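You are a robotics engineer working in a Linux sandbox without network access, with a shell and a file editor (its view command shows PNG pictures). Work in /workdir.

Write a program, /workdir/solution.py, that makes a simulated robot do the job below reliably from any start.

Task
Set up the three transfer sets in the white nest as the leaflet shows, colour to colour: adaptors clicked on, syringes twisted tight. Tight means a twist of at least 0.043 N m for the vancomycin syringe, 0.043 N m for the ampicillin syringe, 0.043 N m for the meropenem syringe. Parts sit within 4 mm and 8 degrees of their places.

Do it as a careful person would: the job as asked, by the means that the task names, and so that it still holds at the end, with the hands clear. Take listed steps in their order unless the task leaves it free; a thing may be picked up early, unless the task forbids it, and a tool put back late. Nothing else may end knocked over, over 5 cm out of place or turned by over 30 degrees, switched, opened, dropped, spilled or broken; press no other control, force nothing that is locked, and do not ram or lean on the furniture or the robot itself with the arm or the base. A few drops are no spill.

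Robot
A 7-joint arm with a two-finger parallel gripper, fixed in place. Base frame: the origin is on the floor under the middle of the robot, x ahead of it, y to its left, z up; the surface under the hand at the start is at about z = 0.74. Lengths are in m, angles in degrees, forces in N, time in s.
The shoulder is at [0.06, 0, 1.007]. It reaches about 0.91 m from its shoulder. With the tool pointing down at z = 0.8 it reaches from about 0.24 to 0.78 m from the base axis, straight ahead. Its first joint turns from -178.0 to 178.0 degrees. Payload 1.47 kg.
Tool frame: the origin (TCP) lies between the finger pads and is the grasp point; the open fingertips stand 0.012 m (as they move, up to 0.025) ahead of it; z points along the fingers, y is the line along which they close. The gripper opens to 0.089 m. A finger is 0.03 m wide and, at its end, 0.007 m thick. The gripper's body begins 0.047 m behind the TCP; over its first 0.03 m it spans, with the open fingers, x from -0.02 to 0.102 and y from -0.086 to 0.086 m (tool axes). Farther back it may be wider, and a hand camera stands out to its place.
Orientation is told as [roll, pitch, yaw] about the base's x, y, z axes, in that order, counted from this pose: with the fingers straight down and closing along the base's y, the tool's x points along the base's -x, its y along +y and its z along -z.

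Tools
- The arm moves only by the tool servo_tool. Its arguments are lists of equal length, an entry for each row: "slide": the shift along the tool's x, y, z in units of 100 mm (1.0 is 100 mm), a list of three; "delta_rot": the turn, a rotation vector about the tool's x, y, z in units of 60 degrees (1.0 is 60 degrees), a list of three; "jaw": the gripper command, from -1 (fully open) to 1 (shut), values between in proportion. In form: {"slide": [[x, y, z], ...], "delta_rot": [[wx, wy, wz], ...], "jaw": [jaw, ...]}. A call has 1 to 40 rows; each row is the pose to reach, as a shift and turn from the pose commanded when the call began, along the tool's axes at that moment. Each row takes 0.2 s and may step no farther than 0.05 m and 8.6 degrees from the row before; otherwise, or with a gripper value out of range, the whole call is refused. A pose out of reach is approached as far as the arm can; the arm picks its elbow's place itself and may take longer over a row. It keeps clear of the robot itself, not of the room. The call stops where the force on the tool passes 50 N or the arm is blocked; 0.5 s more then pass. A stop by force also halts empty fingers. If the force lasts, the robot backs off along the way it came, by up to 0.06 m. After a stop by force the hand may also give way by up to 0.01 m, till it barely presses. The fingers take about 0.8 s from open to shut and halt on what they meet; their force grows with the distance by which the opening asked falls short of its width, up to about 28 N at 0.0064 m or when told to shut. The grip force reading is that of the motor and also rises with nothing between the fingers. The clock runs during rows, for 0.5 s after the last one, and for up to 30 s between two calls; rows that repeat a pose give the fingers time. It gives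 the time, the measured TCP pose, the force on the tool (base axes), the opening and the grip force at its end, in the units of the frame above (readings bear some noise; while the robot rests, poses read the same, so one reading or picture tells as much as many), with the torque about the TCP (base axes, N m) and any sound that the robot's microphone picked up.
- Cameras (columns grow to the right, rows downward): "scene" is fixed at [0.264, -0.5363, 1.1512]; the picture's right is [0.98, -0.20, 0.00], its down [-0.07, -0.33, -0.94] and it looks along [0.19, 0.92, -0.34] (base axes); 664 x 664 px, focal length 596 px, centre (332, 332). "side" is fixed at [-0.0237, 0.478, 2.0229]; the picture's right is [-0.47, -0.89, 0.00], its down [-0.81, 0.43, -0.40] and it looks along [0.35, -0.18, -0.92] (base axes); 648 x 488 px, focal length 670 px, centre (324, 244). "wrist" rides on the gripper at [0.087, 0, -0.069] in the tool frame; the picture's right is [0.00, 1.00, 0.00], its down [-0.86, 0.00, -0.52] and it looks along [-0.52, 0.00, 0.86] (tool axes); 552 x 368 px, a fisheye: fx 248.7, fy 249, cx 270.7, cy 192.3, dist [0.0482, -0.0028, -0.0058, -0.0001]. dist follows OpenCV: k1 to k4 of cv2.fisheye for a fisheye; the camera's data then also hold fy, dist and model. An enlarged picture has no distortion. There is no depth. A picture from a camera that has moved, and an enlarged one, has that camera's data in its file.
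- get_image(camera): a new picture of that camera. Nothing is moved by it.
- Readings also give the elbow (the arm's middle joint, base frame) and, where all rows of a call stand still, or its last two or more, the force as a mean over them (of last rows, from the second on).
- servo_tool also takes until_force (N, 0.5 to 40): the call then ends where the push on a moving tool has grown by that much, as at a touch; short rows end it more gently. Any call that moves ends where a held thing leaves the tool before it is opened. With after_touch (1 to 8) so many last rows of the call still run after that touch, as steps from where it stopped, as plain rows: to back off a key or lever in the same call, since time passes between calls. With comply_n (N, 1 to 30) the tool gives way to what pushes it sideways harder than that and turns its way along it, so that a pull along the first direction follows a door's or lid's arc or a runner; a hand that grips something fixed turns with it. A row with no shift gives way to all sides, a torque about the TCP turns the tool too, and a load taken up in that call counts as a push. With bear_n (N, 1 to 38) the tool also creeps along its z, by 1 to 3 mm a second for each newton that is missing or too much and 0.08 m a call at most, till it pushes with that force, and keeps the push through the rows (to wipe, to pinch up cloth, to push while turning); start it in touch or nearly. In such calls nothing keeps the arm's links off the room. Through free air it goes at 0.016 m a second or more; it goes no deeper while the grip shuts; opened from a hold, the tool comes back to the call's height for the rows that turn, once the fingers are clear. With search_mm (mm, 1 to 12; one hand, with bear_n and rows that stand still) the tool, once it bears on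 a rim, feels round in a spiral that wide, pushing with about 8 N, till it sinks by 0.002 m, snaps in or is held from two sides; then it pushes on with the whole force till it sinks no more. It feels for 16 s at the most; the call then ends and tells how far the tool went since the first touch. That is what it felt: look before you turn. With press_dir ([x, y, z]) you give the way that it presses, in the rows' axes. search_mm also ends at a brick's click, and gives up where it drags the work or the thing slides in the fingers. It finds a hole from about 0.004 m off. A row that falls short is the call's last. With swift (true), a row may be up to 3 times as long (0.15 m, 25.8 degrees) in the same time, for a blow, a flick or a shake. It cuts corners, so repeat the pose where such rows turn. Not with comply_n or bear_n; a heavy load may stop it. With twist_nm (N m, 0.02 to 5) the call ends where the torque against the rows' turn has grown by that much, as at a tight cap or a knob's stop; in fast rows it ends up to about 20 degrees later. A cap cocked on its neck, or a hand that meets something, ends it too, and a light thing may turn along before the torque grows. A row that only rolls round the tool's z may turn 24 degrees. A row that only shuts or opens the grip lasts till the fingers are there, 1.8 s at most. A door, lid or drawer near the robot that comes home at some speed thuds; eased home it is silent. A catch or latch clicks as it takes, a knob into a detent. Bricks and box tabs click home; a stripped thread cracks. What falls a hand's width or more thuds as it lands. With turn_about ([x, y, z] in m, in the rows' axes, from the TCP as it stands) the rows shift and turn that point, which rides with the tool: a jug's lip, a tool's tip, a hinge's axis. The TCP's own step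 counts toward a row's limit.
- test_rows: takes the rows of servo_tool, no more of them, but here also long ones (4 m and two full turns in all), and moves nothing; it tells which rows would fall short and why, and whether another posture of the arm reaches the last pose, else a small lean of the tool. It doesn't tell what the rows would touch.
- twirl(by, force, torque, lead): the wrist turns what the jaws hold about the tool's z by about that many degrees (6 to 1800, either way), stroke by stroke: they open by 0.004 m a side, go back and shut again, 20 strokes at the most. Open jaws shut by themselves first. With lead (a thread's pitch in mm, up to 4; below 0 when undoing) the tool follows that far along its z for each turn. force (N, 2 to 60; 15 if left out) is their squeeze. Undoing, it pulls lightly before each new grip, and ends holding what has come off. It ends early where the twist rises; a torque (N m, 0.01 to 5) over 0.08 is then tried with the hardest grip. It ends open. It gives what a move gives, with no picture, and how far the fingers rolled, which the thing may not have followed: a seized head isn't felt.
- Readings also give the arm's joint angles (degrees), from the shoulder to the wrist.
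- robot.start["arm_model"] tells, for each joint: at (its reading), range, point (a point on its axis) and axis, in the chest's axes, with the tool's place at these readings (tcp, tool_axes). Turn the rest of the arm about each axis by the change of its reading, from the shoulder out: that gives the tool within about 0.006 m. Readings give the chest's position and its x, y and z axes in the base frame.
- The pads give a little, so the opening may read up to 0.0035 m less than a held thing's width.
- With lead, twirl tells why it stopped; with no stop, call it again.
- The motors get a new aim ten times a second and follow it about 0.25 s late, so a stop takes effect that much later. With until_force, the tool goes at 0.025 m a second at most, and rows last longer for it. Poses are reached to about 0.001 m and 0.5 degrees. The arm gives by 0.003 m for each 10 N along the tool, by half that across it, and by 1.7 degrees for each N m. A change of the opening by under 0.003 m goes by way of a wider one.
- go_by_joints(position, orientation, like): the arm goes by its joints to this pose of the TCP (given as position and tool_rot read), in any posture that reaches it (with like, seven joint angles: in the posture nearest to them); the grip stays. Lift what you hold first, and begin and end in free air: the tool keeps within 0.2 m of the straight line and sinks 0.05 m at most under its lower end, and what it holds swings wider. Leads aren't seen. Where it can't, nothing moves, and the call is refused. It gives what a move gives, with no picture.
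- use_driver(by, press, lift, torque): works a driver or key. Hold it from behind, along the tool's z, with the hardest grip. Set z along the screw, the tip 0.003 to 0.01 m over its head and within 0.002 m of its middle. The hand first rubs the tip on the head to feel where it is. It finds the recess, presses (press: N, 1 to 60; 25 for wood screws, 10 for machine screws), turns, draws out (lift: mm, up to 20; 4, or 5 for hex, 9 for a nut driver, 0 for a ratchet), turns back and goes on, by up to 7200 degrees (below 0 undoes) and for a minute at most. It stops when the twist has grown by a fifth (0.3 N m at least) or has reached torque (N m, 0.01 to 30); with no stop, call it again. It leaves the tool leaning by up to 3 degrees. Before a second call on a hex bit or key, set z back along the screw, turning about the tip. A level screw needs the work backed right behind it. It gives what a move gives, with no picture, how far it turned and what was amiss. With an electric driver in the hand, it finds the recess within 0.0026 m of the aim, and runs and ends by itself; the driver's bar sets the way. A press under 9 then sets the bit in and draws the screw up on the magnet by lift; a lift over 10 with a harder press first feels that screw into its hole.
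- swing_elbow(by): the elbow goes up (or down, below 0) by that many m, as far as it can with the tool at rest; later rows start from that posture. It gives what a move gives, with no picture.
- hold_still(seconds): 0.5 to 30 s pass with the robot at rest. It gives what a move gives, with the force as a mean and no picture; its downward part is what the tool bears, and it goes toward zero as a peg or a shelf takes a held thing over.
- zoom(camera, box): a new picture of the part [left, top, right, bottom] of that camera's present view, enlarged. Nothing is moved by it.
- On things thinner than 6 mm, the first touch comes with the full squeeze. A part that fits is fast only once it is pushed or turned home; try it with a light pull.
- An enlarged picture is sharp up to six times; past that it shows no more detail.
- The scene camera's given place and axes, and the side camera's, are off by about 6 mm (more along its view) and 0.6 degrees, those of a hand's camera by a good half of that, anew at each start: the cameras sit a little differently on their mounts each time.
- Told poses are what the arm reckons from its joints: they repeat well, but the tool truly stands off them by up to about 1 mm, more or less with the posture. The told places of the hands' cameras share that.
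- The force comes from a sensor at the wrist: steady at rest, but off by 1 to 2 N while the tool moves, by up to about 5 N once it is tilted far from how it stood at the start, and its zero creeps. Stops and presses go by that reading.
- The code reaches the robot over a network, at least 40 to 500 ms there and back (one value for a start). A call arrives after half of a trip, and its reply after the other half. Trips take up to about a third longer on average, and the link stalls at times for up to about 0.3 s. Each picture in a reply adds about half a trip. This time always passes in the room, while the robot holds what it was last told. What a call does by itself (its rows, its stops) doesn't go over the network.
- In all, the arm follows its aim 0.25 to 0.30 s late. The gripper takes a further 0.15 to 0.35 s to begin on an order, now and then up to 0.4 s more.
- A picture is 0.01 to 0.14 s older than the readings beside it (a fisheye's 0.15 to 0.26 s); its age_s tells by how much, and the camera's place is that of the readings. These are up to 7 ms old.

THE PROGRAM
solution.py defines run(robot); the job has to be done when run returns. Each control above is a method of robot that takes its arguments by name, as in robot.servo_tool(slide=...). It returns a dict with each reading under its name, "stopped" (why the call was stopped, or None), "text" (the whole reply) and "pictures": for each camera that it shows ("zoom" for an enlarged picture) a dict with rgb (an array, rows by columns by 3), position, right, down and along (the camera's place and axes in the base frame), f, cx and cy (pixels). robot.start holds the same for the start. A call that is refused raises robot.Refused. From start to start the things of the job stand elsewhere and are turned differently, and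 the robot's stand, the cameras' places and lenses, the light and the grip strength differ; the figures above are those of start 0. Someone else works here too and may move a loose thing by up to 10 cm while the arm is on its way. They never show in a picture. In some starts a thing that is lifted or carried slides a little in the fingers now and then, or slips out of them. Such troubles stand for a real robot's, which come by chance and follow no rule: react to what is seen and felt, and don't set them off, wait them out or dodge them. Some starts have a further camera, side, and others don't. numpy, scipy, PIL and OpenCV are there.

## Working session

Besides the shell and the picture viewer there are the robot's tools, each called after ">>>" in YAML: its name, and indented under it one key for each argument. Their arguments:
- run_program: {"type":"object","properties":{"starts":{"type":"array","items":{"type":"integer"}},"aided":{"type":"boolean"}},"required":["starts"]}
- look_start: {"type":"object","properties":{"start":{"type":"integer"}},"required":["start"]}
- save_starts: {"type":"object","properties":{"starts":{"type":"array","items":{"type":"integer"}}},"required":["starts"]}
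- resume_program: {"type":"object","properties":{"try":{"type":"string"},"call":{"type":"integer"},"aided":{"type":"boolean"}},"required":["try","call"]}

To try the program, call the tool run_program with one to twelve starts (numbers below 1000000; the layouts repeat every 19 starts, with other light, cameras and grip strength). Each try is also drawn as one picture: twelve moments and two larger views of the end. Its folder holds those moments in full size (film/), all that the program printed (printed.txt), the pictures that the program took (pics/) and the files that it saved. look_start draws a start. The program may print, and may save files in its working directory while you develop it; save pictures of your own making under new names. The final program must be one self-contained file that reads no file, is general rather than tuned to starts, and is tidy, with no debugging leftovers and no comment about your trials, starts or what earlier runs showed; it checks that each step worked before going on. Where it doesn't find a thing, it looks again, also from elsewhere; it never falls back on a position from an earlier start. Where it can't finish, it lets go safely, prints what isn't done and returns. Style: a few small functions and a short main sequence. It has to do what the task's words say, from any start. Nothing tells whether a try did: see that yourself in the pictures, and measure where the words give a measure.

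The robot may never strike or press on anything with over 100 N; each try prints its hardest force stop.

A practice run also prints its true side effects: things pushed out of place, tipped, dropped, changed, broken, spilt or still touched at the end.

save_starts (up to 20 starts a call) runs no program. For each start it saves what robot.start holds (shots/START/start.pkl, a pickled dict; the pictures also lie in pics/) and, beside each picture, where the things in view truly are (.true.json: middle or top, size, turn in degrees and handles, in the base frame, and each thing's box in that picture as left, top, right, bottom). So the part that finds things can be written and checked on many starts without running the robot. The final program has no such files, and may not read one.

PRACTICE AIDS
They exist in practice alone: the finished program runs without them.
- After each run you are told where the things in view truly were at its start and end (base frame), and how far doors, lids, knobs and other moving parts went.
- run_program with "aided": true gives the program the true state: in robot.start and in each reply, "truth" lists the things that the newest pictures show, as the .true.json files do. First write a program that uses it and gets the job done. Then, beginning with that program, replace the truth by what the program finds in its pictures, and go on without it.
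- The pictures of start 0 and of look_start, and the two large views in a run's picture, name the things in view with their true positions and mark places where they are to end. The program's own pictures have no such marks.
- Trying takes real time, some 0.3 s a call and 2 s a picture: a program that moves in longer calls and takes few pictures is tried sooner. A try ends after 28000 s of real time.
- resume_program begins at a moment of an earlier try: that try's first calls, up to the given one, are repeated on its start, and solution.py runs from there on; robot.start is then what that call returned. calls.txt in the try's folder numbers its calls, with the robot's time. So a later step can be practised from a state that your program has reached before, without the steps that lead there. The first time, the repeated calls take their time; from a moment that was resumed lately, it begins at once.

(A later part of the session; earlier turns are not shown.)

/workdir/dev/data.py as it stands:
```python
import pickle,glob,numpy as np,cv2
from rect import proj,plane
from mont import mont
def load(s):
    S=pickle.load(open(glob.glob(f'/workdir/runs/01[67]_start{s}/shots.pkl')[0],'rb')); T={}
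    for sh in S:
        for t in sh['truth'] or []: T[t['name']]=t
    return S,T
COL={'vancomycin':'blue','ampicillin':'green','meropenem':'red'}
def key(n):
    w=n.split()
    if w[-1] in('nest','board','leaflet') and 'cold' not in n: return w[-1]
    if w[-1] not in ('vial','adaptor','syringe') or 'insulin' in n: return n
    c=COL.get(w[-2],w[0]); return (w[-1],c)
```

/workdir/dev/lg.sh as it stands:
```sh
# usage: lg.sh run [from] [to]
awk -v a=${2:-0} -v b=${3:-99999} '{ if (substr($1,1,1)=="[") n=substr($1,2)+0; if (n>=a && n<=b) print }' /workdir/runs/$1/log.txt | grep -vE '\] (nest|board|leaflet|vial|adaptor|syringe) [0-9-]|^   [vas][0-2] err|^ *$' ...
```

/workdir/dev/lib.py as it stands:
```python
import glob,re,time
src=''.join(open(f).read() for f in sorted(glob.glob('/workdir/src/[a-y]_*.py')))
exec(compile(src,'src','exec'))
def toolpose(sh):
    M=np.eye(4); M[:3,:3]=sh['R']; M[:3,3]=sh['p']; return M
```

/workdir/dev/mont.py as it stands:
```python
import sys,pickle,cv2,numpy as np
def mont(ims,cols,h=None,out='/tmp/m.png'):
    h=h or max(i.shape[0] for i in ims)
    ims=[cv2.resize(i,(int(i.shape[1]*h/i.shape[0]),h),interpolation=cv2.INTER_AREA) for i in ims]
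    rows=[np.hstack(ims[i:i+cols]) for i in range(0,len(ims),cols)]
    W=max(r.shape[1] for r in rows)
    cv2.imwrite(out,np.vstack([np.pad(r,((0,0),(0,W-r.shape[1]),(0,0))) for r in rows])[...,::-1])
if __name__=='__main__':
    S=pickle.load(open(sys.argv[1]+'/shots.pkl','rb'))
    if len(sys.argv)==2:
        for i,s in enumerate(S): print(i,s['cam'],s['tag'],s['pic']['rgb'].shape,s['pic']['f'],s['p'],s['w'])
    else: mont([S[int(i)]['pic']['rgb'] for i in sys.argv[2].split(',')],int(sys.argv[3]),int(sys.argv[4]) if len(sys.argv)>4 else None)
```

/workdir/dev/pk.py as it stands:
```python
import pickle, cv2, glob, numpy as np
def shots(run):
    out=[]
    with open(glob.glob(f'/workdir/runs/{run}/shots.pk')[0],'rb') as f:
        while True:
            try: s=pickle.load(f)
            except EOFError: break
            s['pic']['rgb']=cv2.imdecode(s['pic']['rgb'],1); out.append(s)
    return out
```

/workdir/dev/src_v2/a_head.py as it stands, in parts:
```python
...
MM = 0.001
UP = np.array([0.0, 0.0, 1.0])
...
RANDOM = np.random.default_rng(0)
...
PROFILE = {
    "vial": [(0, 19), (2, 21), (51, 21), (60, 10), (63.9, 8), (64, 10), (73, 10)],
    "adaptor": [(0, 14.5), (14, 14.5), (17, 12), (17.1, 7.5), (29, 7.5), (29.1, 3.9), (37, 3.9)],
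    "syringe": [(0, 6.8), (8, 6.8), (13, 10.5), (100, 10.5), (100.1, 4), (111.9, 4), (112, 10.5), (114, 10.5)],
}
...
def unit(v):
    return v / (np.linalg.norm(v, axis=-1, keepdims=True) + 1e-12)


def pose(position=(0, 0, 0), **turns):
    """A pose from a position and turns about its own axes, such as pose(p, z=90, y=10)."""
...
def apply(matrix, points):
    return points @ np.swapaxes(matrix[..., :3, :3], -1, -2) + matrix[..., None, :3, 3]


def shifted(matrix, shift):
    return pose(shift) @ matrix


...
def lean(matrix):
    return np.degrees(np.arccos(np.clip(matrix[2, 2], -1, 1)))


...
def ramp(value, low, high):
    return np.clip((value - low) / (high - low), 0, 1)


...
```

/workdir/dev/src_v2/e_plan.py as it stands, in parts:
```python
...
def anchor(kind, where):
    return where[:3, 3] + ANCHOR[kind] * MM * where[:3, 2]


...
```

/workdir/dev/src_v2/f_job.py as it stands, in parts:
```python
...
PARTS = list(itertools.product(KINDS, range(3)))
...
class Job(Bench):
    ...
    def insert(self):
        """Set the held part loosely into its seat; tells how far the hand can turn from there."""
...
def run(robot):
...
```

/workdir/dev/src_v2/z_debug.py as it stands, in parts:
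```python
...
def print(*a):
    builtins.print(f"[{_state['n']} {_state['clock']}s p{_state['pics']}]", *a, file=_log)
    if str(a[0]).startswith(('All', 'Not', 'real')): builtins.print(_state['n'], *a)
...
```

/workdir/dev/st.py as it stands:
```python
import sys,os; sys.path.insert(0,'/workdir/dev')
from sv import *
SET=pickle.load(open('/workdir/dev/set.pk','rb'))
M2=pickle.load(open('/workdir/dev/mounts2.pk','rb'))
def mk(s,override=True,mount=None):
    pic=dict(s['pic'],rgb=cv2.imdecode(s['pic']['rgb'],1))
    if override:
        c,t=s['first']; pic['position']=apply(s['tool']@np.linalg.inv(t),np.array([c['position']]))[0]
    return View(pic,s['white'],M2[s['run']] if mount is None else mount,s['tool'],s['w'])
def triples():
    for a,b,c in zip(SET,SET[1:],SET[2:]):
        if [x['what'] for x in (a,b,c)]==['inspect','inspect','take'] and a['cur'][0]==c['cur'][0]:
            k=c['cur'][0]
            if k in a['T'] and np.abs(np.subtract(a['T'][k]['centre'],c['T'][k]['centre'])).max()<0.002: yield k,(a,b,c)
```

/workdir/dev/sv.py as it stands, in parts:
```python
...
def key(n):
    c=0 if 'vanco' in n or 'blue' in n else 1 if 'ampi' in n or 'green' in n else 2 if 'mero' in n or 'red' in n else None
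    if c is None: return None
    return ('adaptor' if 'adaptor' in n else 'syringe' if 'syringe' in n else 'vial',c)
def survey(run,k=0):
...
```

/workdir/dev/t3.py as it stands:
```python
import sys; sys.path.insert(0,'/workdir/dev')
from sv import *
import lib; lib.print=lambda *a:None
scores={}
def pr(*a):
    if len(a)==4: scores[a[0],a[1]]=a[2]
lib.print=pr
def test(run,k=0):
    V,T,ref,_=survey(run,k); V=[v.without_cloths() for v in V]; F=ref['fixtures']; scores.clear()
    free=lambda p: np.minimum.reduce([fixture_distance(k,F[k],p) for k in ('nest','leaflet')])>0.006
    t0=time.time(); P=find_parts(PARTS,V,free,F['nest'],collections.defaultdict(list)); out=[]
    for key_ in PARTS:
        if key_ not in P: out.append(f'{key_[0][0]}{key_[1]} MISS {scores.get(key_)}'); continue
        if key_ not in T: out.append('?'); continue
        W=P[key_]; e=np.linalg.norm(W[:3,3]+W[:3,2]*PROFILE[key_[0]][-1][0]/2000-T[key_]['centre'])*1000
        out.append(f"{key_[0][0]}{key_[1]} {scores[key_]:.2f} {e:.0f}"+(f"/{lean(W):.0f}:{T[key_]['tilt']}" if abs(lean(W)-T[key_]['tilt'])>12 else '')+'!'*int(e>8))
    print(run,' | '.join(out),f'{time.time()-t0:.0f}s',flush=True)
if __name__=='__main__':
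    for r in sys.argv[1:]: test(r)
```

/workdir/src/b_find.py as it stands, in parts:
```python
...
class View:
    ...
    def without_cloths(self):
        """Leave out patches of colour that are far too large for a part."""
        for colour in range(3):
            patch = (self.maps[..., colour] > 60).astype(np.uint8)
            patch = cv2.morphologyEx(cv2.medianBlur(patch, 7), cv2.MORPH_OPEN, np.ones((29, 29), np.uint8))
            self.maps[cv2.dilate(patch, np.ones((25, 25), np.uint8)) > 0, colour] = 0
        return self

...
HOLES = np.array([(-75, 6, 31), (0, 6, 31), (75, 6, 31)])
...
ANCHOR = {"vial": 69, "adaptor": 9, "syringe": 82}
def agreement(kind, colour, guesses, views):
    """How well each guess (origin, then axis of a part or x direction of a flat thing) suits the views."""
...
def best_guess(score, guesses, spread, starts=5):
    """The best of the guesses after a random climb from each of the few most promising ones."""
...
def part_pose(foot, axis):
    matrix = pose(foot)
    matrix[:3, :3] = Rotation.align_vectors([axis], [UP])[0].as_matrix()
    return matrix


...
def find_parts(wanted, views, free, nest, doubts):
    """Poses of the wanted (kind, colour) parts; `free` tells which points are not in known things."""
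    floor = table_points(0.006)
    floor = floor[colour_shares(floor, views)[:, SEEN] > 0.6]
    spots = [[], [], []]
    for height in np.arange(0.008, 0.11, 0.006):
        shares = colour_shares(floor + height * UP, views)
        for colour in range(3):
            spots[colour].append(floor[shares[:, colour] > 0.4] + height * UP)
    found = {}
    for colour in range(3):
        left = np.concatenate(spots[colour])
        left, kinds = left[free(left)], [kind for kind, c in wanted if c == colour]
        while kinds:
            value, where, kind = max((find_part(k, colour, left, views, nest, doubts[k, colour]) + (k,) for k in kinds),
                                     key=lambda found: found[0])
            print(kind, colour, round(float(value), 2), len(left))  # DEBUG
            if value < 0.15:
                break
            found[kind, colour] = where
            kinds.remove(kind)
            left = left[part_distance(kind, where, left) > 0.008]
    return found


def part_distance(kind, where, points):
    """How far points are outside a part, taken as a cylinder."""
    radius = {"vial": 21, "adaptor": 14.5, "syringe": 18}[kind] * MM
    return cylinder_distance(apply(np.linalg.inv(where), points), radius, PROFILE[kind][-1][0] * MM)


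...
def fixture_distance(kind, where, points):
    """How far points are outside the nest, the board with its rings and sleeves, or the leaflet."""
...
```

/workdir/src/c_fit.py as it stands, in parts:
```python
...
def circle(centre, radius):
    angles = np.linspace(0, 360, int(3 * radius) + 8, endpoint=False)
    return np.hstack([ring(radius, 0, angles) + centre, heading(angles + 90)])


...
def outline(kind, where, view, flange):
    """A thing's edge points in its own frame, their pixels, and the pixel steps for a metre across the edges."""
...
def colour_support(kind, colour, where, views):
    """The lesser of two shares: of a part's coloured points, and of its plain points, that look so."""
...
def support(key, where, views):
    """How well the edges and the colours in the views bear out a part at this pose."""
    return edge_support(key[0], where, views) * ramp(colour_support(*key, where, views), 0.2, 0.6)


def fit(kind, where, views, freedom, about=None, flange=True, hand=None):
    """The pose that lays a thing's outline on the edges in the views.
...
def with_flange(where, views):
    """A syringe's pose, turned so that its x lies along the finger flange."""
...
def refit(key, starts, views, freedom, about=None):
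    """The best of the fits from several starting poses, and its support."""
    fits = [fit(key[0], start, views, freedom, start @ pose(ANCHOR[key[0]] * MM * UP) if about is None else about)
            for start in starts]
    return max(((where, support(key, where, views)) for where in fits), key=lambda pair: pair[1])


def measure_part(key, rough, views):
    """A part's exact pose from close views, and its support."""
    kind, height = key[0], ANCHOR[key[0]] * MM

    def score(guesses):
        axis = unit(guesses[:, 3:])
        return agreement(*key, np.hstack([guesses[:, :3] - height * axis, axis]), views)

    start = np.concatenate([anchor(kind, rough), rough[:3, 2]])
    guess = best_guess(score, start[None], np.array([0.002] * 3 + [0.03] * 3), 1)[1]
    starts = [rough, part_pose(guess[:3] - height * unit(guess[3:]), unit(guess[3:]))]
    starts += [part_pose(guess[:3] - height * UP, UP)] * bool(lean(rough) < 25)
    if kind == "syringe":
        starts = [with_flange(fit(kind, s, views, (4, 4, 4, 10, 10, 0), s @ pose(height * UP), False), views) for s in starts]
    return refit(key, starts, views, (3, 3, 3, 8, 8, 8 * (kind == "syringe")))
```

```bash
cd /workdir/dev; export OMP_NUM_THREADS=1 OPENBLAS_NUM_THREADS=1; cat > t8.py <<'E'
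from st import *
G={(s['run'][-2:],s['i']):s for s in SET}; ims=[]
for r,i in [('27',22),('27',40),('27',112)]:
    a,b=G[r,i],G[r,i+1]; k,rough=a['cur']; print(k,a['T'][k],lean(rough))
    for s in (a,b): ims.append(s['pic']['rgb'] if 0 else cv2.imdecode(s['pic']['rgb'],1))
for r,i in [('t2',36),('26',23)]:
    s=G[r,i]; v=mk(s); ims+=[cv2.imdecode(s['pic']['rgb'],1),np.ascontiguousarray(v.maps[...,[2,1,0]])]
mont(ims,5,280)
E
python3 t8.py
```

```text
('vial', 2) {'name': 'open meropenem vial', 'centre': [0.534, 0.009, 0.798], 'size': [0.042, 0.042, 0.073], 'yaw': 103.0, 'tilt': 20, 'foot_top_z': [0.755, 0.841], 'i': 22} 0.18881419538210606
('vial', 2) {'name': 'open meropenem vial', 'centre': [0.534, 0.009, 0.798], 'size': [0.042, 0.042, 0.073], 'yaw': 103.0, 'tilt': 20, 'foot_top_z': [0.755, 0.841], 'i': 40} 27.937805184537094
('vial', 0) {'name': 'open vancomycin vial', 'centre': [0.637, 0.021, 0.761], 'size': [0.042, 0.042, 0.073], 'yaw': 90.0, 'tilt': 90, 'foot_top_z': [0.731, 0.79], 'i': 112} 89.0803108013325
```

View /tmp/m.png

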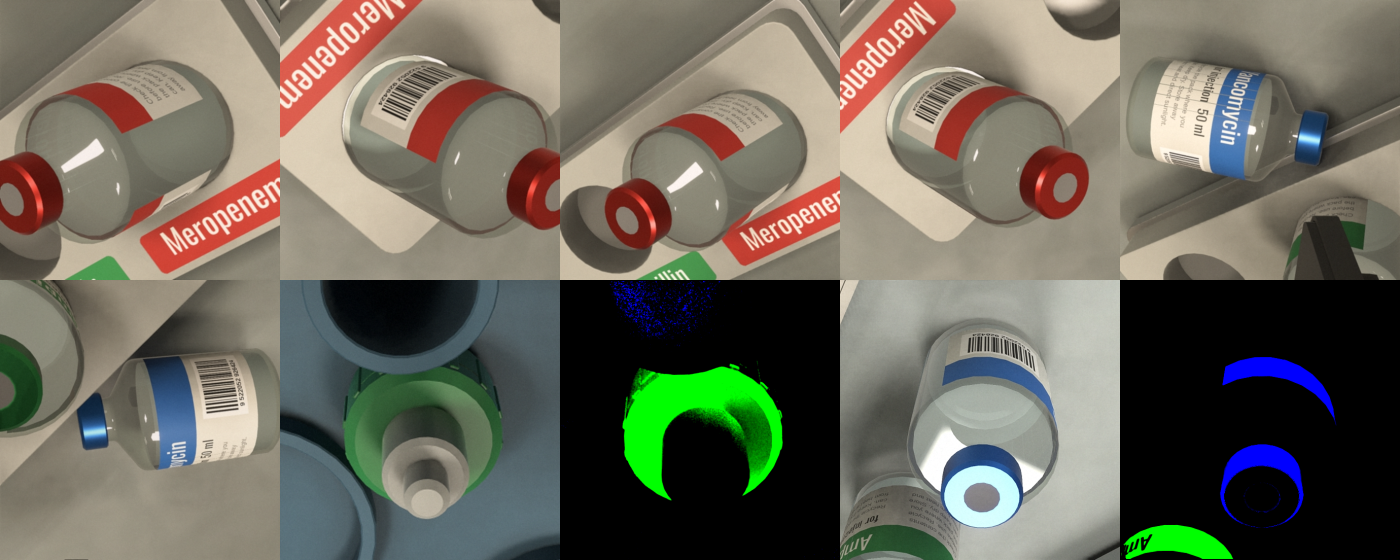

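```bash
cd /workdir; export OMP_NUM_THREADS=1 OPENBLAS_NUM_THREADS=1; python3 - <<'E'
p='/workdir/src/c_fit.py'; s=open(p).read()
i=s.index('def measure_part')
s=s[:i]+'''def measure_part(key, rough, views):
    """A part's exact pose from close views, and its support; the search widens until the part is found."""
    kind, height = key[0], ANCHOR[key[0]] * MM

    def by_foot(guesses):
        return np.hstack([guesses[:, :3] - height * unit(guesses[:, 3:]), unit(guesses[:, 3:])])

    best, spread = (rough, -1), np.repeat([0.002, 0.05], 3)
    for attempt in range(16):
        guess = np.concatenate([anchor(kind, rough), rough[:3, 2]])
        if attempt:
            guesses = guess + RANDOM.normal(size=(500, 6)) * spread * min(attempt, 6)
            guess = best_guess(lambda g: agreement(*key, by_foot(g), views), guesses, spread, 1)[1]
            guess += RANDOM.normal(size=6) * spread * attempt / 8
        if attempt % 3 == 1 and unit(guess[3:])[2] > 0.9:
            guess[3:] = UP
        start = part_pose(*by_foot(guess[None]).reshape(2, 3))
        start = fit(kind, start, views, (4, 4, 4, 10, 10, 0), start @ pose(height * UP), flange=False)
        if kind == "syringe":
            start = with_flange(start, views)
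        best = max(best, refit(key, [start], views, (3, 3, 3, 8, 8, 8 * (kind == "syringe"))), key=lambda pair: pair[1])
        if best[1] > 0.72:
            break
    return best
'''
s=s.replace("ramp(colour_support(*key, where, views), 0.2, 0.6)","ramp(colour_support(*key, where, views), 0.15, 0.35)")
open(p,'w').write(s)
E
cd dev; cat > b3.py <<'E'
from st import *
def err(k,W,t): return np.linalg.norm(W[:3,3]+W[:3,2]*PROFILE[k[0]][-1][0]/2000-t['centre'])*1000
seen=set(); C=collections.Counter(); t0=time.time(); wc=[]
for n,(a,b) in enumerate(zip(SET,SET[1:])):
    if a['what']!='inspect' or b['what']!='inspect' or (a['run'],a['i']) in seen: continue
    seen|={(a['run'],a['i']),(a['run'],b['i'])}
    if a['run']=='019_start23' and a['i']>95 or n%2!=int(sys.argv[1]): continue
    k,rough=a['cur']; V=[mk(a),mk(b)]; W,sup=measure_part(k,rough,V); t=b['T'].get(k); e=err(k,W,t)
    if e>2.5 or sup<0.7: print('plain',a['run'],a['i'],k,round(e),round(sup,2),t['tilt'],round(lean(W)))
    if e>3: continue
    wc.append(max(support((k[0],c),W,V) for c in range(3) if c!=k[1]))
    A=pose(ANCHOR[k[0]]*MM*UP); r=shifted(W@A@pose(z=RANDOM.uniform(0,360),y=25)@np.linalg.inv(A),unit(RANDOM.normal(size=3))*0.01)
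    W2,s2=measure_part(k,r,V); ok=err(k,W2,t)<3; C[k[0],ok]+=1
    if not ok: print('perturbed',a['run'],a['i'],k,round(err(k,W2,t)),round(s2,2))
print(dict(C),time.time()-t0,np.sort(wc)[-5:].round(2))
E
(python3 b3.py 0 > /tmp/o0 2>&1 &); python3 b3.py 1; sleep 10; cat /tmp/o0
```

```text
plain 019_start19 117 ('syringe', 0) 515 0.19 0 13
plain 019_start20 89 ('adaptor', 0) 258 0.09 96 67
plain 019_start27 112 ('vial', 0) 33 0.06 90 79
plain 019_start28 107 ('syringe', 0) 190 0.25 0 35
{('vial', np.True_): 23, ('adaptor', np.True_): 14, ('syringe', np.True_): 21} 57.537174224853516 [0. 0. 0. 0. 0.]
```

```bash
cd /workdir/dev; sleep 20; cat /tmp/o0; export OMP_NUM_THREADS=1 OPENBLAS_NUM_THREADS=1; cat > t8.py <<'E'
from st import *
G={(s['run'][-2:],s['i']):s for s in SET}; ims=[]
a,b=G['27',112],G['27',113]; k,rough=a['cur']; V=[mk(a),mk(b)]; t=a['T'][k]
print(rough, t)
best=[]
for z in range(0,360,15):
    W=pose(t['centre'],z=z,y=90)@pose(-0.0365*UP); W2,s=refit(k,[W],V,(3,3,3,8,8,0)); best.append((s,z,W2))
s,z,W=max(best,key=lambda x:x[0]); print(s,z,W, agreement(*k,np.r_[W[:3,3],W[:3,2]][None],V))
W3,s3=measure_part(k,rough,V); print(W3,agreement(*k,np.r_[W3[:3,3],W3[:3,2]][None],V))
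def dr(v,W,col,im=None):
    im=np.clip(v.rgb*150,0,255).astype(np.uint8) if im is None else im
    for p in outline(k[0],W,v,True)[1]: cv2.circle(im,tuple(int(round(x)) for x in p),2,col,-1)
    return im
mont([dr(v,rough,(255,0,0),dr(v,W,(255,255,0))) for v in V],2,400)
E
python3 t8.py
```

```text
plain 019_start20 117 ('syringe', 0) 187 0.13 0 128
plain 019_start27 92 ('vial', 0) 1 0.69 90 90
plain 019_start27 96 ('vial', 0) 1 0.69 90 90
plain 019_start29 26 ('vial', 1) 411 0.2 13 46
{('vial', np.True_): 29, ('adaptor', np.True_): 19, ('syringe', np.True_): 19} 87.39392876625061 [0. 0. 0. 0. 0.]
[[ 0.09055019  0.26029474  0.9612738   0.5912169 ]
 [ 0.26029474  0.92550073 -0.27512734  0.02790389]
 [-0.9612738   0.27512734  0.01605092  0.76826264]
 [ 0.          0.          0.          1.        ]] {'name': 'open vancomycin vial', 'centre': [0.637, 0.021, 0.761], 'size': [0.042, 0.042, 0.073], 'yaw': 90.0, 'tilt': 90, 'foot_top_z': [0.731, 0.79], 'i': 112}
0.716262936592102 180 [[ 8.57034043e-03  5.27761307e-04 -9.99963135e-01  6.73619455e-01]
 [ 2.26158872e-06 -9.99999861e-01 -5.27761307e-04  2.08690783e-02]
 [-9.99963274e-01  2.26158872e-06 -8.57034043e-03  7.60736626e-01]
 [ 0.00000000e+00  0.00000000e+00  0.00000000e+00  1.00000000e+00]] [0.72542144]
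[[ 0.22153455  0.23148929  0.94727776  0.59559691]
 [ 0.22312294  0.93361187 -0.28033023  0.02984024]
 [-0.9492832   0.27346223  0.15517672  0.756577  ]
 [ 0.          0.          0.          1.        ]] [0.45655022]
```

View /tmp/m.png

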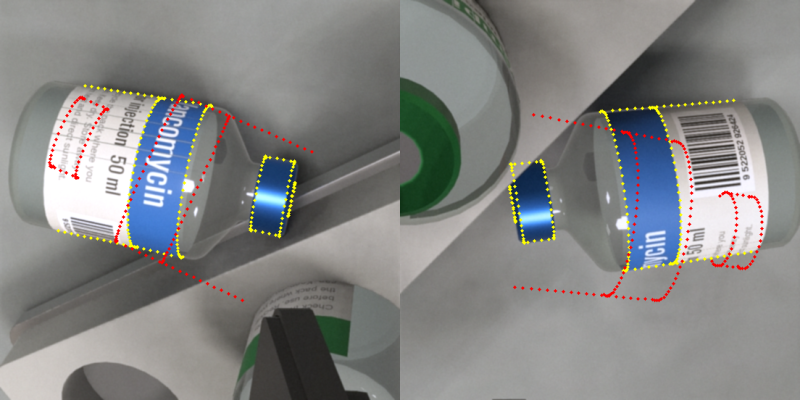

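```bash
cd /workdir; python3 - <<'E'
p='/workdir/src/c_fit.py'; s=open(p).read()
s=s.replace('''            guesses = guess + RANDOM.normal(size=(500, 6)) * spread * min(attempt, 6)
''','''            guesses = guess + RANDOM.normal(size=(1500, 6)) * spread * min(attempt, 6)
            if attempt % 4 == 3:
                guesses[:, 3:] = unit(RANDOM.normal(size=(1500, 3)))
                guesses[:, :3] += (height - PROFILE[kind][-1][0] * MM / 2) * (guesses[:, 3:] - rough[:3, 2])
''').replace("if best[1] > 0.72:","if best[1] > 0.68:")
open(p,'w').write(s)
import json,glob,numpy as np
for L in range(19):
    T={}
    for f in glob.glob(f'/workdir/shots/{L}/pics/*.true.json')+glob.glob(f'/workdir/shots/{L+19}/pics/*.true.json')[:0]:
        d=json.load(open(f)); d=d if isinstance(d,list) else d.get('things',d)
        for t in d: T[t['name']]=t
    ex=[(n,t.get('centre') or t.get('top'),t['size']) for n,t in T.items() if not any(w in n for w in('vial','syringe','leaflet','board'))]
    tl=[(n.split()[-2][:4]+n.split()[-1][:3],t['tilt']) for n,t in T.items() if t.get('tilt',0)>5]
    print(L,len(T),ex,tl)
E
```

```text
0 10 [] [('vialada', 14)]
1 10 [] []
2 11 [] []
3 10 [] [('ampivia', 13), ('merovia', 10)]
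4 11 [] []
5 10 [] []
6 11 [] []
7 12 [] [('vialada', 13)]
8 10 [] [('vancvia', 90)]
9 11 [] []
10 12 [] [('ampivia', 13), ('vialada', 16)]
11 11 [] []
12 10 [] [('ampivia', 9)]
13 11 [] [('merosyr', 54)]
14 11 [] [('vancvia', 13)]
15 10 [] [('ampisyr', 85)]
16 10 [] [('vancvia', 13)]
17 10 [] [('ampivia', 13), ('merovia', 90)]
18 11 [] [('ampisyr', 90)]
```

```bash
cd /workdir; export OMP_NUM_THREADS=1 OPENBLAS_NUM_THREADS=1; sed -i 's/shares\[:, colour\] > 0.4\]/shares[:, colour] > 0.25]/' src/b_find.py; (python3 dev/t3.py 018_start2 018_start5 019_start19 019_start20 019_start22 019_start23 > /tmp/o0 &) ; python3 dev/t3.py 019_start24 019_start25 019_start26 019_start27 019_start28 019_start29; sleep 8; cat /tmp/o0
```

```text
019_start24 v0 0.55 5 | v1 0.80 1 | v2 0.75 2 | a0 0.85 4 | a1 0.86 1 | a2 0.85 3 | s0 0.83 0 | s1 0.70 1 | s2 0.82 2 6s
019_start25 v0 0.67 0 | v1 0.64 2 | v2 0.50 5 | a0 0.79 4 | a1 0.83 4 | a2 0.55 3 | s0 0.81 2 | s1 0.83 2 | s2 0.65 4 7s
019_start26 v0 0.66 2 | v1 0.72 3 | v2 0.74 3 | a0 0.87 2 | a1 0.80 2 | a2 0.77 1 | s0 0.80 3 | s1 0.79 3 | s2 0.80 2 7s
019_start27 v0 0.51 3 | v1 0.62 2 | v2 0.57 2 | a0 0.88 5 | a1 0.86 2 | a2 0.81 3/13:0 | s0 0.67 2 | s1 0.77 1 | s2 0.72 2 6s
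019_start28 v0 0.70 3 | v1 0.62 3 | v2 0.71 1 | a0 0.75 3 | a1 0.63 2 | a2 0.60 4 | s0 0.80 2 | s1 0.78 2 | s2 0.63 2 6s
019_start29 v0 0.76 3 | v1 0.46 2 | v2 0.50 3 | a0 0.86 1 | a1 0.79 2 | a2 0.78 3 | s0 0.70 2 | s1 0.67 2 | s2 0.78 1 6s
018_start2 v0 0.70 2 | v1 0.66 2 | v2 0.70 2 | a0 0.76 2 | a1 0.77 2 | a2 0.76 2 | s0 0.77 2 | s1 0.82 2 | s2 0.79 1 5s
018_start5 v0 0.55 2 | v1 0.67 2 | v2 0.53 1 | a0 0.84 3 | a1 0.84 2 | a2 0.82 2 | s0 0.78 0 | s1 0.64 2 | s2 0.75 3 5s
019_start19 v0 0.60 2 | v1 0.62 1 | v2 0.65 3 | a0 0.79 1 | a1 0.64 0 | a2 0.77 3 | s0 0.81 2 | s1 0.76 2 | s2 0.78 2 7s
019_start20 v0 0.63 7/14:0 | v1 0.78 3 | v2 0.66 0 | a0 0.82 2 | a1 0.82 2 | a2 0.80 3 | s0 0.82 3 | s1 0.84 2 | s2 0.78 3 6s
019_start22 v0 0.48 3 | v1 0.62 3 | v2 0.63 3 | a0 0.78 1 | a1 0.70 2 | a2 0.81 2 | s0 0.81 3 | s1 0.75 1 | s2 0.78 2 6s
019_start23 v0 0.59 3 | v1 0.44 1 | v2 0.62 1 | a0 0.75 2 | a1 0.80 3 | a2 0.84 3 | s0 0.74 2 | s1 0.78 2 | s2 0.81 3 6s
```

```bash
cd /workdir; export OMP_NUM_THREADS=1 OPENBLAS_NUM_THREADS=1; cat > dev/t3.py <<'E'
import sys; sys.path.insert(0,'/workdir/dev')
from sv import *
import lib
scores={}
def pr(*a):
    if len(a)==4: scores[a[0],a[1]]=a[2]
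lib.print=pr
def test(run,k=0):
    V,T,ref,_=survey(run,k); V=[v.without_cloths() for v in V]; F=ref['fixtures']; scores.clear(); fitted={}
    for q in PARTS:
        if q in T and T[q]['tilt']<9 and np.linalg.norm(apply(F['nest'],HOLES[[q[1]]]*MM)[0,:2]-T[q]['centre'][:2])<0.01: fitted[q]=pose(np.array(T[q]['centre'])-PROFILE[q[0]][-1][0]/2000*UP)
    free=lambda p: np.minimum.reduce([fixture_distance(k,F[k],p) for k in ('nest','leaflet')]+[part_distance(q[0],w,p) for q,w in fitted.items()])>0.006
    t0=time.time(); P=find_parts([q for q in PARTS if q not in fitted],V,free,F['nest'],collections.defaultdict(list)); out=[]
    for key_ in PARTS:
        if key_ in fitted: continue
        if key_ not in P: out.append(f'{key_[0][0]}{key_[1]} MISS {scores.get(key_)}'); continue
        if key_ not in T: out.append(f'{key_[0][0]}{key_[1]} ? {scores.get(key_)}'); continue
        W=P[key_]; e=np.linalg.norm(W[:3,3]+W[:3,2]*PROFILE[key_[0]][-1][0]/2000-T[key_]['centre'])*1000
        out.append(f"{key_[0][0]}{key_[1]} {scores[key_]:.2f} {e:.0f}"+(f"/{lean(W):.0f}:{T[key_]['tilt']}" if abs(lean(W)-T[key_]['tilt'])>12 or T[key_]['tilt']>25 else '')+(f"! {T[key_]['centre']}" if e>8 else ''))
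    print(run[4:],k,'|'.join(out),flush=True)
if __name__=='__main__':
    for r in sys.argv[2:]:
        for k in range(int(sys.argv[1]),5):
            try: test(r,k)
            except IndexError: break
E
(python3 dev/t3.py 1 018_start2 018_start5 019_start19 019_start20 019_start22 019_start23 > /tmp/o0 &) ; python3 dev/t3.py 1 019_start24 019_start25 019_start26 019_start27 019_start28 019_start29; sleep 20; cat /tmp/o0
```

```text
start24 1 a0 0.86 5|a1 0.87 2|a2 0.85 2/13:0|s0 0.84 1|s1 0.78 2|s2 0.83 3
start27 1 v0 0.46 4/90:90|v1 0.65 1|v2 0.68 2|a0 0.87 3|a1 0.85 2|a2 0.81 6|s0 0.68 3/87:90|s1 0.77 3|s2 0.63 2
start27 2 v0 0.50 5/91:90|v1 0.62 3|v2 0.69 2|a0 0.88 3|a1 0.85 1|a2 0.83 3|s0 0.60 52/102:90! [0.423, 0.072, 0.751]|s1 0.78 1|s2 0.75 4
start27 3 v0 0.39 13/88:90! [0.637, 0.021, 0.761]|v2 0.70 2|a0 0.88 4|a1 0.86 3|a2 0.77 5|s0 0.70 4/86:90|s1 0.79 6|s2 0.61 394/82:0! [0.417, 0.277, 0.803]
start28 1 v2 0.70 3|a0 0.79 1|a1 0.64 2|a2 0.82 2|s0 0.79 2|s1 0.79 3|s2 0.57 1
start28 2 s0 0.82 2|s1 0.80 3|s2 0.61 3
start28 3 s0 0.80 2|s1 0.79 2|s2 0.65 0
start29 1 v1 0.53 4|a0 0.87 1|a1 0.79 1|a2 0.73 2|s0 0.69 2|s1 0.61 8/98:90|s2 0.79 1
start2 1 a0 0.75 2|s0 0.79 1|s1 0.80 1|s2 0.81 1
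start2 2 
start5 1 v0 0.49 3|a0 0.85 4|a1 0.84 2|a2 0.81 2|s0 0.77 2|s1 0.71 3|s2 0.72 1
start5 2 v0 0.53 2|a0 0.86 2|a1 0.82 1|a2 0.82 3|s0 0.77 1|s1 0.69 4|s2 0.72 2
start5 3 v0 0.55 2|a0 0.85 3|a1 0.84 1|a2 0.81 3|s0 0.78 1|s1 0.65 3|s2 0.74 2
start5 4 v0 0.52 4|a0 0.84 2|a1 0.85 2|a2 0.78 2|s0 0.79 1|s1 0.70 2|s2 0.72 1
start19 1 v0 0.66 2|v1 0.65 1|v2 0.69 2|a0 0.82 2|a1 0.70 1|a2 0.76 1|s0 0.76 1|s1 0.73 1|s2 0.75 2
start19 2 s0 0.78 0|s1 0.76 1
start19 3 s0 0.79 2|s1 0.77 1
start20 1 a0 0.85 4|a1 0.85 3|a2 0.74 4|s0 0.82 2|s1 0.81 3|s2 0.80 2
start20 2 a0 0.86 4|a1 0.81 3|a2 0.82 3|s0 0.82 3|s1 0.86 2|s2 0.80 3
start20 3 a0 0.82 5/36:96|s0 0.84 3|s1 0.81 2|s2 0.80 2
start23 1 a1 0.81 1|a2 0.81 3|s0 0.78 5|s1 0.74 1|s2 0.74 3
start23 2 
```

```bash
cd /workdir; cat dev/t2.py | head -40; tail -3 runs/019_start28/log.txt; tail -2 runs/019_start22/log.txt; sed -n '112,124p' runs/019_start28/calls.txt | cut -c1-200; sh dev/lg.sh 019_start27 | grep -E 'Looking|grasp|TAKEN|HOLD|\*' | cut -c1-170 | head -50
```

```text
import sys,pickle
from data import *
import lib
from lib import *
class Fake:
    def __init__(s,n): s.start=pickle.load(open(f'/workdir/shots/{n}/start.pkl','rb'))
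    def hold_still(s,**k): return s.start
for s in map(int,sys.argv[1:]):
    S,T=load(s); T={key(n):t for n,t in T.items()}; t0=time.time()
    J=Job(Fake(s))
    for k in ('board','nest','leaflet'): J.fixtures[k]=pose(T[k]['centre'][:2]+[TABLE],z=T[k]['yaw'])
    white=table_colour([sh['pic'] for sh in S[2:10]])
    V=[View(sh['pic'],white,np.zeros(6),toolpose(sh),sh['w']) for sh in S[2:10]]
    for k in KINDS:
        for c in range(3):
            t=T[k,COLOURS[c]]; C=np.array(t['centre']); h=PROFILE[k][-1][0]/2000
            G=[pose(C,z=a,y=t['tilt'])@pose(-h*UP,z=t['yaw']-a) for a in range(0,360,10)]
            J.parts[k,c]=max(G,key=lambda M:agreement(k,c,np.r_[M[:3,3],M[:3,2]][None],V)[0])
    out=f'{s}: nest views {len(J.vantages(J.fixtures["nest"][:3,3]+.031*UP,3,.16))} '
    while len(J.done)<9:
        k=J.next_part(); g,cost=J.choose_grasp(k,12)
        out+=f"{k[0][0]}{k[1]} {cost:.1f}"+(f"({180-lean(g.held):.0f},{g.width})" if g and lean(g.held)<179 else '' if g else "NONE")
        try: J.vantages(apply(J.parts[k],ANCHOR[k[0]]*MM*UP[None])[0],2,.11,[k])
        except Trouble: out+=' NOVIEW'
        J.parts[k]=J.seat(k,SEATED[k[0]]); J.done.add(k)
        if k[0]=='syringe':
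            try:
                tl,w,a=J.twist_grasp(k); out+=f'[{a},{180-lean(tl):.0f}]'
            except Trouble: out+='[NO]'
        out+=' '
    print(out,f'{time.time()-t0:.0f}s',flush=True)
[530 757.1s p109] Looking again: the blue syringe is not where it was thought to be.
[532 761.8s p109] Not done: blue syringe
[532 761.8s p109] real 1149 cpu 55
[429 674.7s p64] All three sets are fitted and tight.
[429 674.7s p64] real 1032 cpu 38
112 159.1 s servo_tool
113 162.0 s go_by_joints
114 163.0 s hold_still
115 163.2 s zoom
116 164.5 s servo_tool
117 166.9 s servo_tool
118 168.6 s servo_tool
119 170.0 s servo_tool
120 171.6 s servo_tool
121 173.1 s servo_tool
122 174.6 s servo_tool
123 176.0 s go_by_joints
124 177.1 s hold_still
57 p18 grasp ('vial', 2) 0.0731 ((0.0), 0.042)
65 p19 TAKEN v2 err [0.2 -0.9 -0.1] lean 1.0/0 w 0.042 held [-0.0005 0. 0.0565] 179.9
69 p20 HOLD v2 err [-0.7 0.1 -13.2] lean 0.3/20 q [1.6 7.8 -0.5 127.1 0.1 45. 1.]
73 p21 HOLD v2 err [-0.9 0.3 -14.9] lean 0.5/20 q [1.6 11.5 -0.5 128.4 0.2 39.9 1.]
74 p21 * servo_tool stopped in row 3: it sank and bears again, or is held from two sides; the commanded pose is now the measured o None [0.3, 0.4, 1.0] 
85 p24 Looking again: the red vial is not where it was thought to be.
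140 p42 grasp ('vial', 2) 0.2890 ((0.0), 0.042)
144 p43 Looking again: the red vial is not where it was thought to be.
199 p61 grasp ('vial', 1) 0.0318 ((0.0), 0.042)
207 p62 TAKEN v1 err [-0.6 0.3 -0.4] lean 0.1/0 w 0.0415 held [0. 0. 0.0563] 179.8
211 p63 HOLD v1 err [-0. -0.2 0.5] lean 0.1/0 q [6.4 18. -0.2 112.7 0. 49.6 -8.7]
225 p66 grasp ('vial', 0) inf ((89.9999), 0.042)
233 p67 TAKEN v0 err [0.2 -0.1 1.2] lean 93.5/90 w 0.0413 held [0.044 0. 0.0121] 90.3
237 p68 HOLD v0 err [-0.1 0.8 1.3] lean 89.4/86 q [0.4 31.3 -0.3 96.7 0. 51.7 0.1]
250 p70 grasp ('vial', 0) inf ((89.9999), 0.042)
258 p71 TAKEN v0 err [0. 0.7 0.4] lean 92.9/90 w 0.0408 held [0.0442 0. 0.011] 90.0
261 p72 HOLD v0 err [0.2 0.8 2.6] lean 90.3/84 q [-1.2 31.6 1.3 96.6 -0.7 51.6 0.2]
274 p74 grasp ('vial', 0) inf ((89.9999), 0.042)
282 p75 TAKEN v0 err [0.8 0.4 0.5] lean 93.0/90 w 0.0413 held [0.0437 0. 0.0125] 90.1
285 p76 HOLD v0 err [0.7 0.7 1.] lean 89.4/87 q [-0.7 31.6 0.8 96.3 -0.4 52. 0.5]
296 p78 grasp ('vial', 0) inf ((89.9999), 0.042)
304 p79 TAKEN v0 err [0. 0.1 0.9] lean 92.9/90 w 0.0413 held [0.0433 0. 0.012] 89.7
307 p80 HOLD v0 err [0.5 0.3 0.7] lean 89.5/87 q [-0.6 32. 0.7 95.7 -0.3 52.6 0.1]
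319 p82 grasp ('vial', 0) inf ((89.9999), 0.042)
327 p83 TAKEN v0 err [0.4 0.6 0.6] lean 92.8/90 w 0.0413 held [0.0439 0. 0.0127] 90.0
330 p84 HOLD v0 err [0.5 -0.2 -0.1] lean 89.5/87 q [0.1 31.8 -0.1 95.9 -0.1 52.5 0.2]
341 p86 grasp ('vial', 0) inf ((89.9999), 0.042)
349 p87 TAKEN v0 err [1.1 0.2 0.7] lean 92.9/90 w 0.0413 held [0.0439 0. 0.0125] 90.0
352 p88 HOLD v0 err [0.8 0.3 0.8] lean 89.5/87 q [0.2 31.6 -0.1 96.3 -0.1 52.1 0.]
366 p90 grasp ('vial', 0) inf ((89.9999), 0.042)
374 p91 TAKEN v0 err [1. -0. 0.5] lean 92.9/90 w 0.0413 held [0.0445 0. 0.0123] 89.9
377 p92 HOLD v0 err [0.2 0.2 0.8] lean 89.3/87 q [-2. 31.8 0.3 95.9 -0.5 52.6 -1.6]
388 p94 grasp ('vial', 0) inf ((74.9999), 0.042)
397 p95 TAKEN v0 err [-0.5 0.3 0.9] lean 91.4/90 w 0.0413 held [0.0426 0. 0.0239] 105.2
400 p96 HOLD v0 err [-0.1 0.9 0.4] lean 90.4/89 q [-1.8 23.5 -0.2 114.8 1.5 26.4 -3.5]
414 p98 grasp ('vial', 0) 3.6252 ((59.9999), 0.042)
423 p99 * servo_tool stopped in row 4: the held thing left the tool; the commanded pose is now the measured one None [1.1, 0.7, 0.2] 
423 p99 TAKEN v0 err [23.6 -41.7 49.1] lean 89.1/90 w 0.0 held [-0.0383 0. 0.0405] 119.9
425 p99 Looking again: the blue vial slipped out.
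469 p114 grasp ('vial', 0) inf ((113.0286), 0.042)
474 p115 Looking again: the blue vial is not where it was thought to be.
```

```bash
cd /workdir/dev; export OMP_NUM_THREADS=1 OPENBLAS_NUM_THREADS=1; cat > t9.py <<'E'
from st import *
ims=[]; last=None
for s in SET:
    if s['what']=='take': last=None
    if s['what']!='check_hold': continue
    if last is None: last=s['held']
    k=s['key']; t=s['T'][k]; W=s['tool']@last; c=W[:3,3]+W[:3,2]*PROFILE[k[0]][-1][0]/2000
    d=s['tool'][:3,:3].T@(t['centre']-c)*1000
    if np.linalg.norm(d)>2.2 or abs(lean(W)-t['tilt'])>2.5:
        print(s['run'][-2:],s['i'],k,'tool-frame shift',d.round(1),'lean',round(lean(W)),t['tilt'],'w',s['w'],'slant',round(180-lean(last)))
        if len(ims)<12 and not (s['run'][-2:]=='27' and s['i']>70): ims.append(cv2.imdecode(s['pic']['rgb'],1))
mont(ims,6,250)
E
python3 t9.py
```

```text
t2 58 ('syringe', 1) tool-frame shift [ 0.2 -1.2 -1.9] lean 0 0 w 0.0207 slant 0
t2 65 ('syringe', 2) tool-frame shift [ 1.1 -0.9 -3.1] lean 0 0 w 0.0207 slant 0
t5 22 ('vial', 1) tool-frame shift [ 7.3 -0.7  5.8] lean 0 1 w 0.0412 slant 45
23 58 ('adaptor', 1) tool-frame shift [ 0.2 -0.3  2.8] lean 0 0 w 0.0147 slant 0
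23 63 ('adaptor', 2) tool-frame shift [-0.3 -0.2  2.5] lean 0 0 w 0.0147 slant 0
24 19 ('vial', 2) tool-frame shift [0.3 0.7 2.5] lean 0 0 w 0.0413 slant 0
25 62 ('syringe', 1) tool-frame shift [ 1.7  0.2 -1.5] lean 0 1 w 0.0208 slant 0
26 61 ('syringe', 1) tool-frame shift [ 1.4 -0.7 -6.3] lean 0 0 w 0.0207 slant 0
26 62 ('syringe', 1) tool-frame shift [ 0.7 -0.1 -7.2] lean 0 0 w 0.0207 slant 0
26 63 ('syringe', 1) tool-frame shift [ 0.4 -0.6 -6.5] lean 0 0 w 0.0207 slant 0
27 19 ('vial', 2) tool-frame shift [-0.5  0.1  0. ] lean 0 20 w 0.0415 slant 0
27 20 ('vial', 2) tool-frame shift [-0.8  0.4 -0.9] lean 0 20 w 0.0415 slant 0
27 67 ('vial', 0) tool-frame shift [-0.1  0.8  1.4] lean 90 86 w 0.0413 slant 90
27 71 ('vial', 0) tool-frame shift [-0.3  0.8  1.9] lean 90 84 w 0.0408 slant 90
27 75 ('vial', 0) tool-frame shift [-0.8  0.7  0.5] lean 90 87 w 0.0413 slant 90
27 79 ('vial', 0) tool-frame shift [-0.7  0.1  0.4] lean 90 87 w 0.0413 slant 90
27 83 ('vial', 0) tool-frame shift [-0.9 -0.  -0.1] lean 90 87 w 0.0413 slant 90
27 87 ('vial', 0) tool-frame shift [-0.8  0.4  0.9] lean 90 87 w 0.0413 slant 90
27 91 ('vial', 0) tool-frame shift [-0.2  0.2  0.3] lean 90 87 w 0.0413 slant 90
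28 98 ('syringe', 2) tool-frame shift [ 0.5 -0.1 -5.6] lean 0 0 w 0.0209 slant 0
```

View /tmp/m.png

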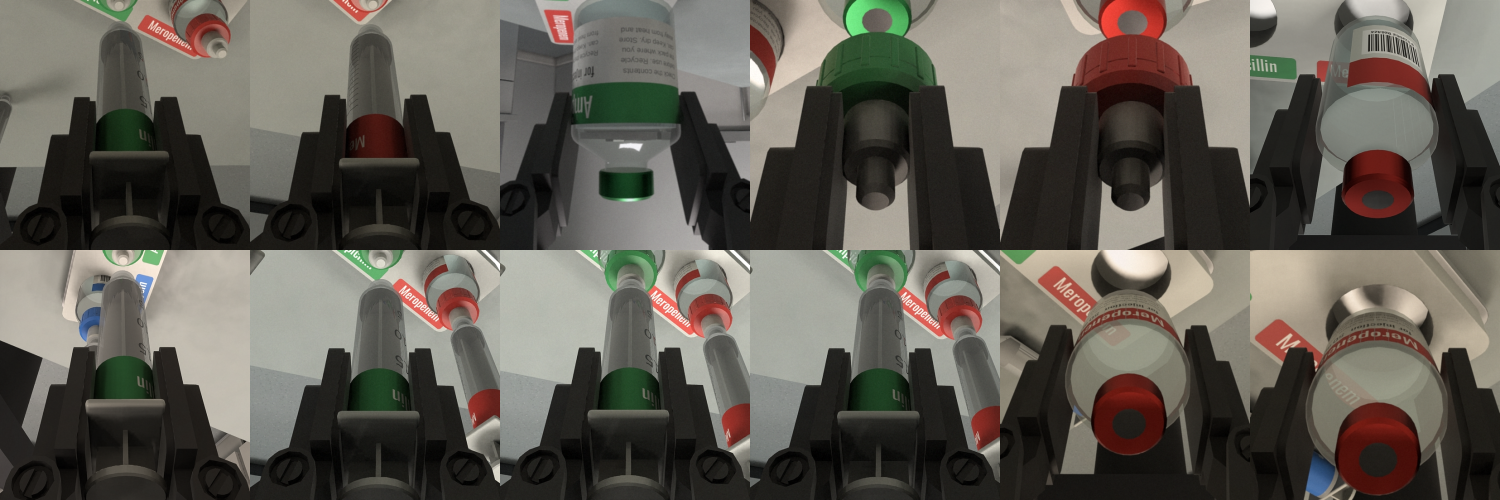

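```bash
cd /workdir/dev; export OMP_NUM_THREADS=1 OPENBLAS_NUM_THREADS=1; cat > b4.py <<'E'
from st import *
# held pose from the three views before the grasp, with the new dims
out=[]; 
for n,s in enumerate(SET):
    if s['what']!='check_hold' or SET[n-1]['what']!='take': continue
    a,b,c=SET[n-3:n]; k=s['key']
    if c['cur'][0]!=k: continue
    old=fit_old=None
    V=[mk(x) for x in (a,b,c)]; W,sup=refit(k,[c['cur'][1]],V,(2,2,2,4,4,4*(k[0]=='syringe')))
    # the grasp pose: recover from the old estimate, tool = parts @ inv(held)
    import lib
    out.append((n,k,W))
pickle.dump(out,open('/tmp/held.pk','wb'))
R=collections.defaultdict(list)
for n,k,W in out:
    s=SET[n]; v=mk(s); W0=s['tool']@s['held']; t=s['T'][k]; about=pose((W0@pose(PROFILE[k[0]][-1][0]/2000*UP))[:3,3]); about[:3,:3]=s['tool'][:3,:3]
    W1,s1=refit(k,[W0],[v],(0.3,0.3,0.3,0.5,0.5,0),about)
    W2,s2=refit(k,[W0],[v],(4,0.3,4,0.5,8,0),about); W2,s2=refit(k,[W2],[v],(4,0.3,4,0.5,8,0),about)
    d=s['tool'][:3,:3].T@(W2[:3,3]-W0[:3,3])*1000; H0,H2=s['held'],np.linalg.inv(s['tool'])@W2
    rot=np.degrees(np.arctan2(H2[0,2],-H2[2,2])-np.arctan2(H0[0,2],-H0[2,2]))
    e=s['tool'][:3,:3].T@((W2@pose(PROFILE[k[0]][-1][0]/2000*UP))[:3,3]-t['centre'])*1000
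    R[k[0]].append((*d,rot,s1,s2,*e))
    if s1<0.55 or s2<0.6 or abs(rot)>2.5: print(s['run'][-2:],s['i'],k,d.round(1),round(rot,1),round(s1,2),round(s2,2),e.round(1))
for k,v in R.items():
    v=np.array(v); m=np.median(v,0); print(k,len(v),'median',m.round(2),'mad',(1.5*np.median(np.abs(v-m),0)).round(2))
E
python3 b4.py
```

```text
t2 32 ('adaptor', 2) [ 1.1 -0.1  1.5] -0.8 0.16 0.55 [ 0.7  0.2 -0.1]
t2 37 ('adaptor', 1) [ 0.5 -0.1 -0. ] 0.2 0.6 0.58 [ 0.3  0.4 -0.1]
t2 65 ('syringe', 2) [-1.6  0.2 -1.9] 0.6 0.53 0.84 [-2.   1.1  1.2]
t5 22 ('vial', 1) [ 4.  -0.1 -3.9] -11.2 0.02 0.13 [-7.8  0.6 -4.2]
19 114 ('syringe', 1) [-6.4 -0.1  0.6] 6.9 0.71 0.73 [-0.3 -0.2 -2. ]
20 45 ('adaptor', 0) [-1.4 -0.1 -2.5] 8.0 -0.1 0.24 [ 2.6  0.6 -1. ]
20 87 ('adaptor', 0) [-0.5 -0.3 -0.7] -0.9 0.34 0.51 [-0.5  0.4  0.5]
20 94 ('adaptor', 1) [ 1.  -0.1 -2.2] 0.7 0.53 0.59 [-0.2 -0.1 -1.4]
20 99 ('adaptor', 2) [-0.7 -0.2 -0.9] -0.5 0.33 0.59 [0.1 0.5 0.3]
23 37 ('adaptor', 0) [ 0.1  0.1 -0.2] 0.3 0.58 0.57 [-0.4  0.4 -0.4]
23 58 ('adaptor', 1) [0.4 0.2 2.3] -0.1 0.14 0.58 [ 0.1  0.5 -0.5]
23 63 ('adaptor', 2) [-0.7  0.1  2.4] 0.6 0.44 0.59 [-0.2  0.3 -0.2]
24 50 ('adaptor', 2) [-0.4 -0.1  0.6] -4.6 0.39 0.42 [-1.4 -0.8  1.5]
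24 55 ('adaptor', 0) [ 0.3 -0.2 -0.5] -0.8 0.61 0.58 [ 0.1 -1.7 -0. ]
24 60 ('adaptor', 1) [ 0.8 -0.2 -0.6] -1.1 0.62 0.58 [ 0.4 -1.5 -0.4]
25 35 ('adaptor', 1) [ 0.7  0.1 -0.6] -0.5 0.64 0.6 [0.1 0.1 0.3]
26 34 ('adaptor', 2) [0.1 0.1 2.5] -6.4 0.49 0.5 [-2.4  0.4  3.9]
26 39 ('adaptor', 1) [ 0.2 -0.1 -0.4] 0.3 0.61 0.6 [0.2 0.9 0.4]
26 61 ('syringe', 1) [-0.2 -0.1 -3.5] -0.5 0.39 0.84 [-2.1  0.6  2.8]
27 19 ('vial', 2) [-2.5 -0.   1.4] -0.5 0.2 0.3 [-2.4 -0.   1.4]
27 67 ('vial', 0) [-0.1 -0.2  3.4] 3.7 0.23 0.51 [ 0.  -1.  -0.4]
27 71 ('vial', 0) [-1.9 -0.1  2.1] 1.8 0.23 0.33 [-1.6 -0.9 -1. ]
27 75 ('vial', 0) [-0.7 -0.1  2.9] 3.1 0.2 0.49 [ 0.1 -0.8  0.4]
27 79 ('vial', 0) [-0.4 -0.2  2.7] 3.1 0.12 0.46 [ 0.4 -0.4  0.3]
27 83 ('vial', 0) [-0.5 -0.2  2.6] 3.0 0.16 0.45 [ 0.4 -0.2  0.8]
27 87 ('vial', 0) [-1.1 -0.1  3.6] 3.3 0.26 0.49 [-0.2 -0.5  0.6]
27 91 ('vial', 0) [-0.4 -0.2  2.3] 3.0 0.14 0.5 [-0.2 -0.4  0.2]
27 95 ('vial', 0) [-0.2 -0.   2.1] 1.9 0.5 0.62 [ 0.3 -0.8  0. ]
28 51 ('adaptor', 0) [ 0.7  0.1 -0.6] 0.0 0.54 0.51 [ 0.   0.9 -0.2]
28 56 ('adaptor', 2) [0.3 0.1 1.2] -4.7 0.56 0.48 [-1.7  0.5  2.1]
28 61 ('adaptor', 1) [ 1.   0.2 -0.8] -0.6 0.6 0.58 [ 0.8 -0.1  0.1]
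28 98 ('syringe', 2) [-1.1  0.4 -3.1] 0.2 0.45 0.83 [-1.4  0.3  2.5]
vial 45 median [-0.13 -0.08 -0.01  0.59  0.79  0.8   0.29  0.17 -0.12] mad [0.71 0.17 0.74 0.56 0.1  0.1  0.38 0.6  0.44]
adaptor 31 median [ 0.31 -0.01 -0.44 -0.51  0.6   0.59  0.13  0.25 -0.01] mad [0.64 0.16 0.43 0.5  0.07 0.05 0.39 0.42 0.46]
syringe 24 median [-1.36 -0.03  0.08  0.61  0.73  0.84 -0.77  0.13  1.49] mad [0.75 0.34 0.67 0.41 0.08 0.02 0.62 0.55 0.93]
```

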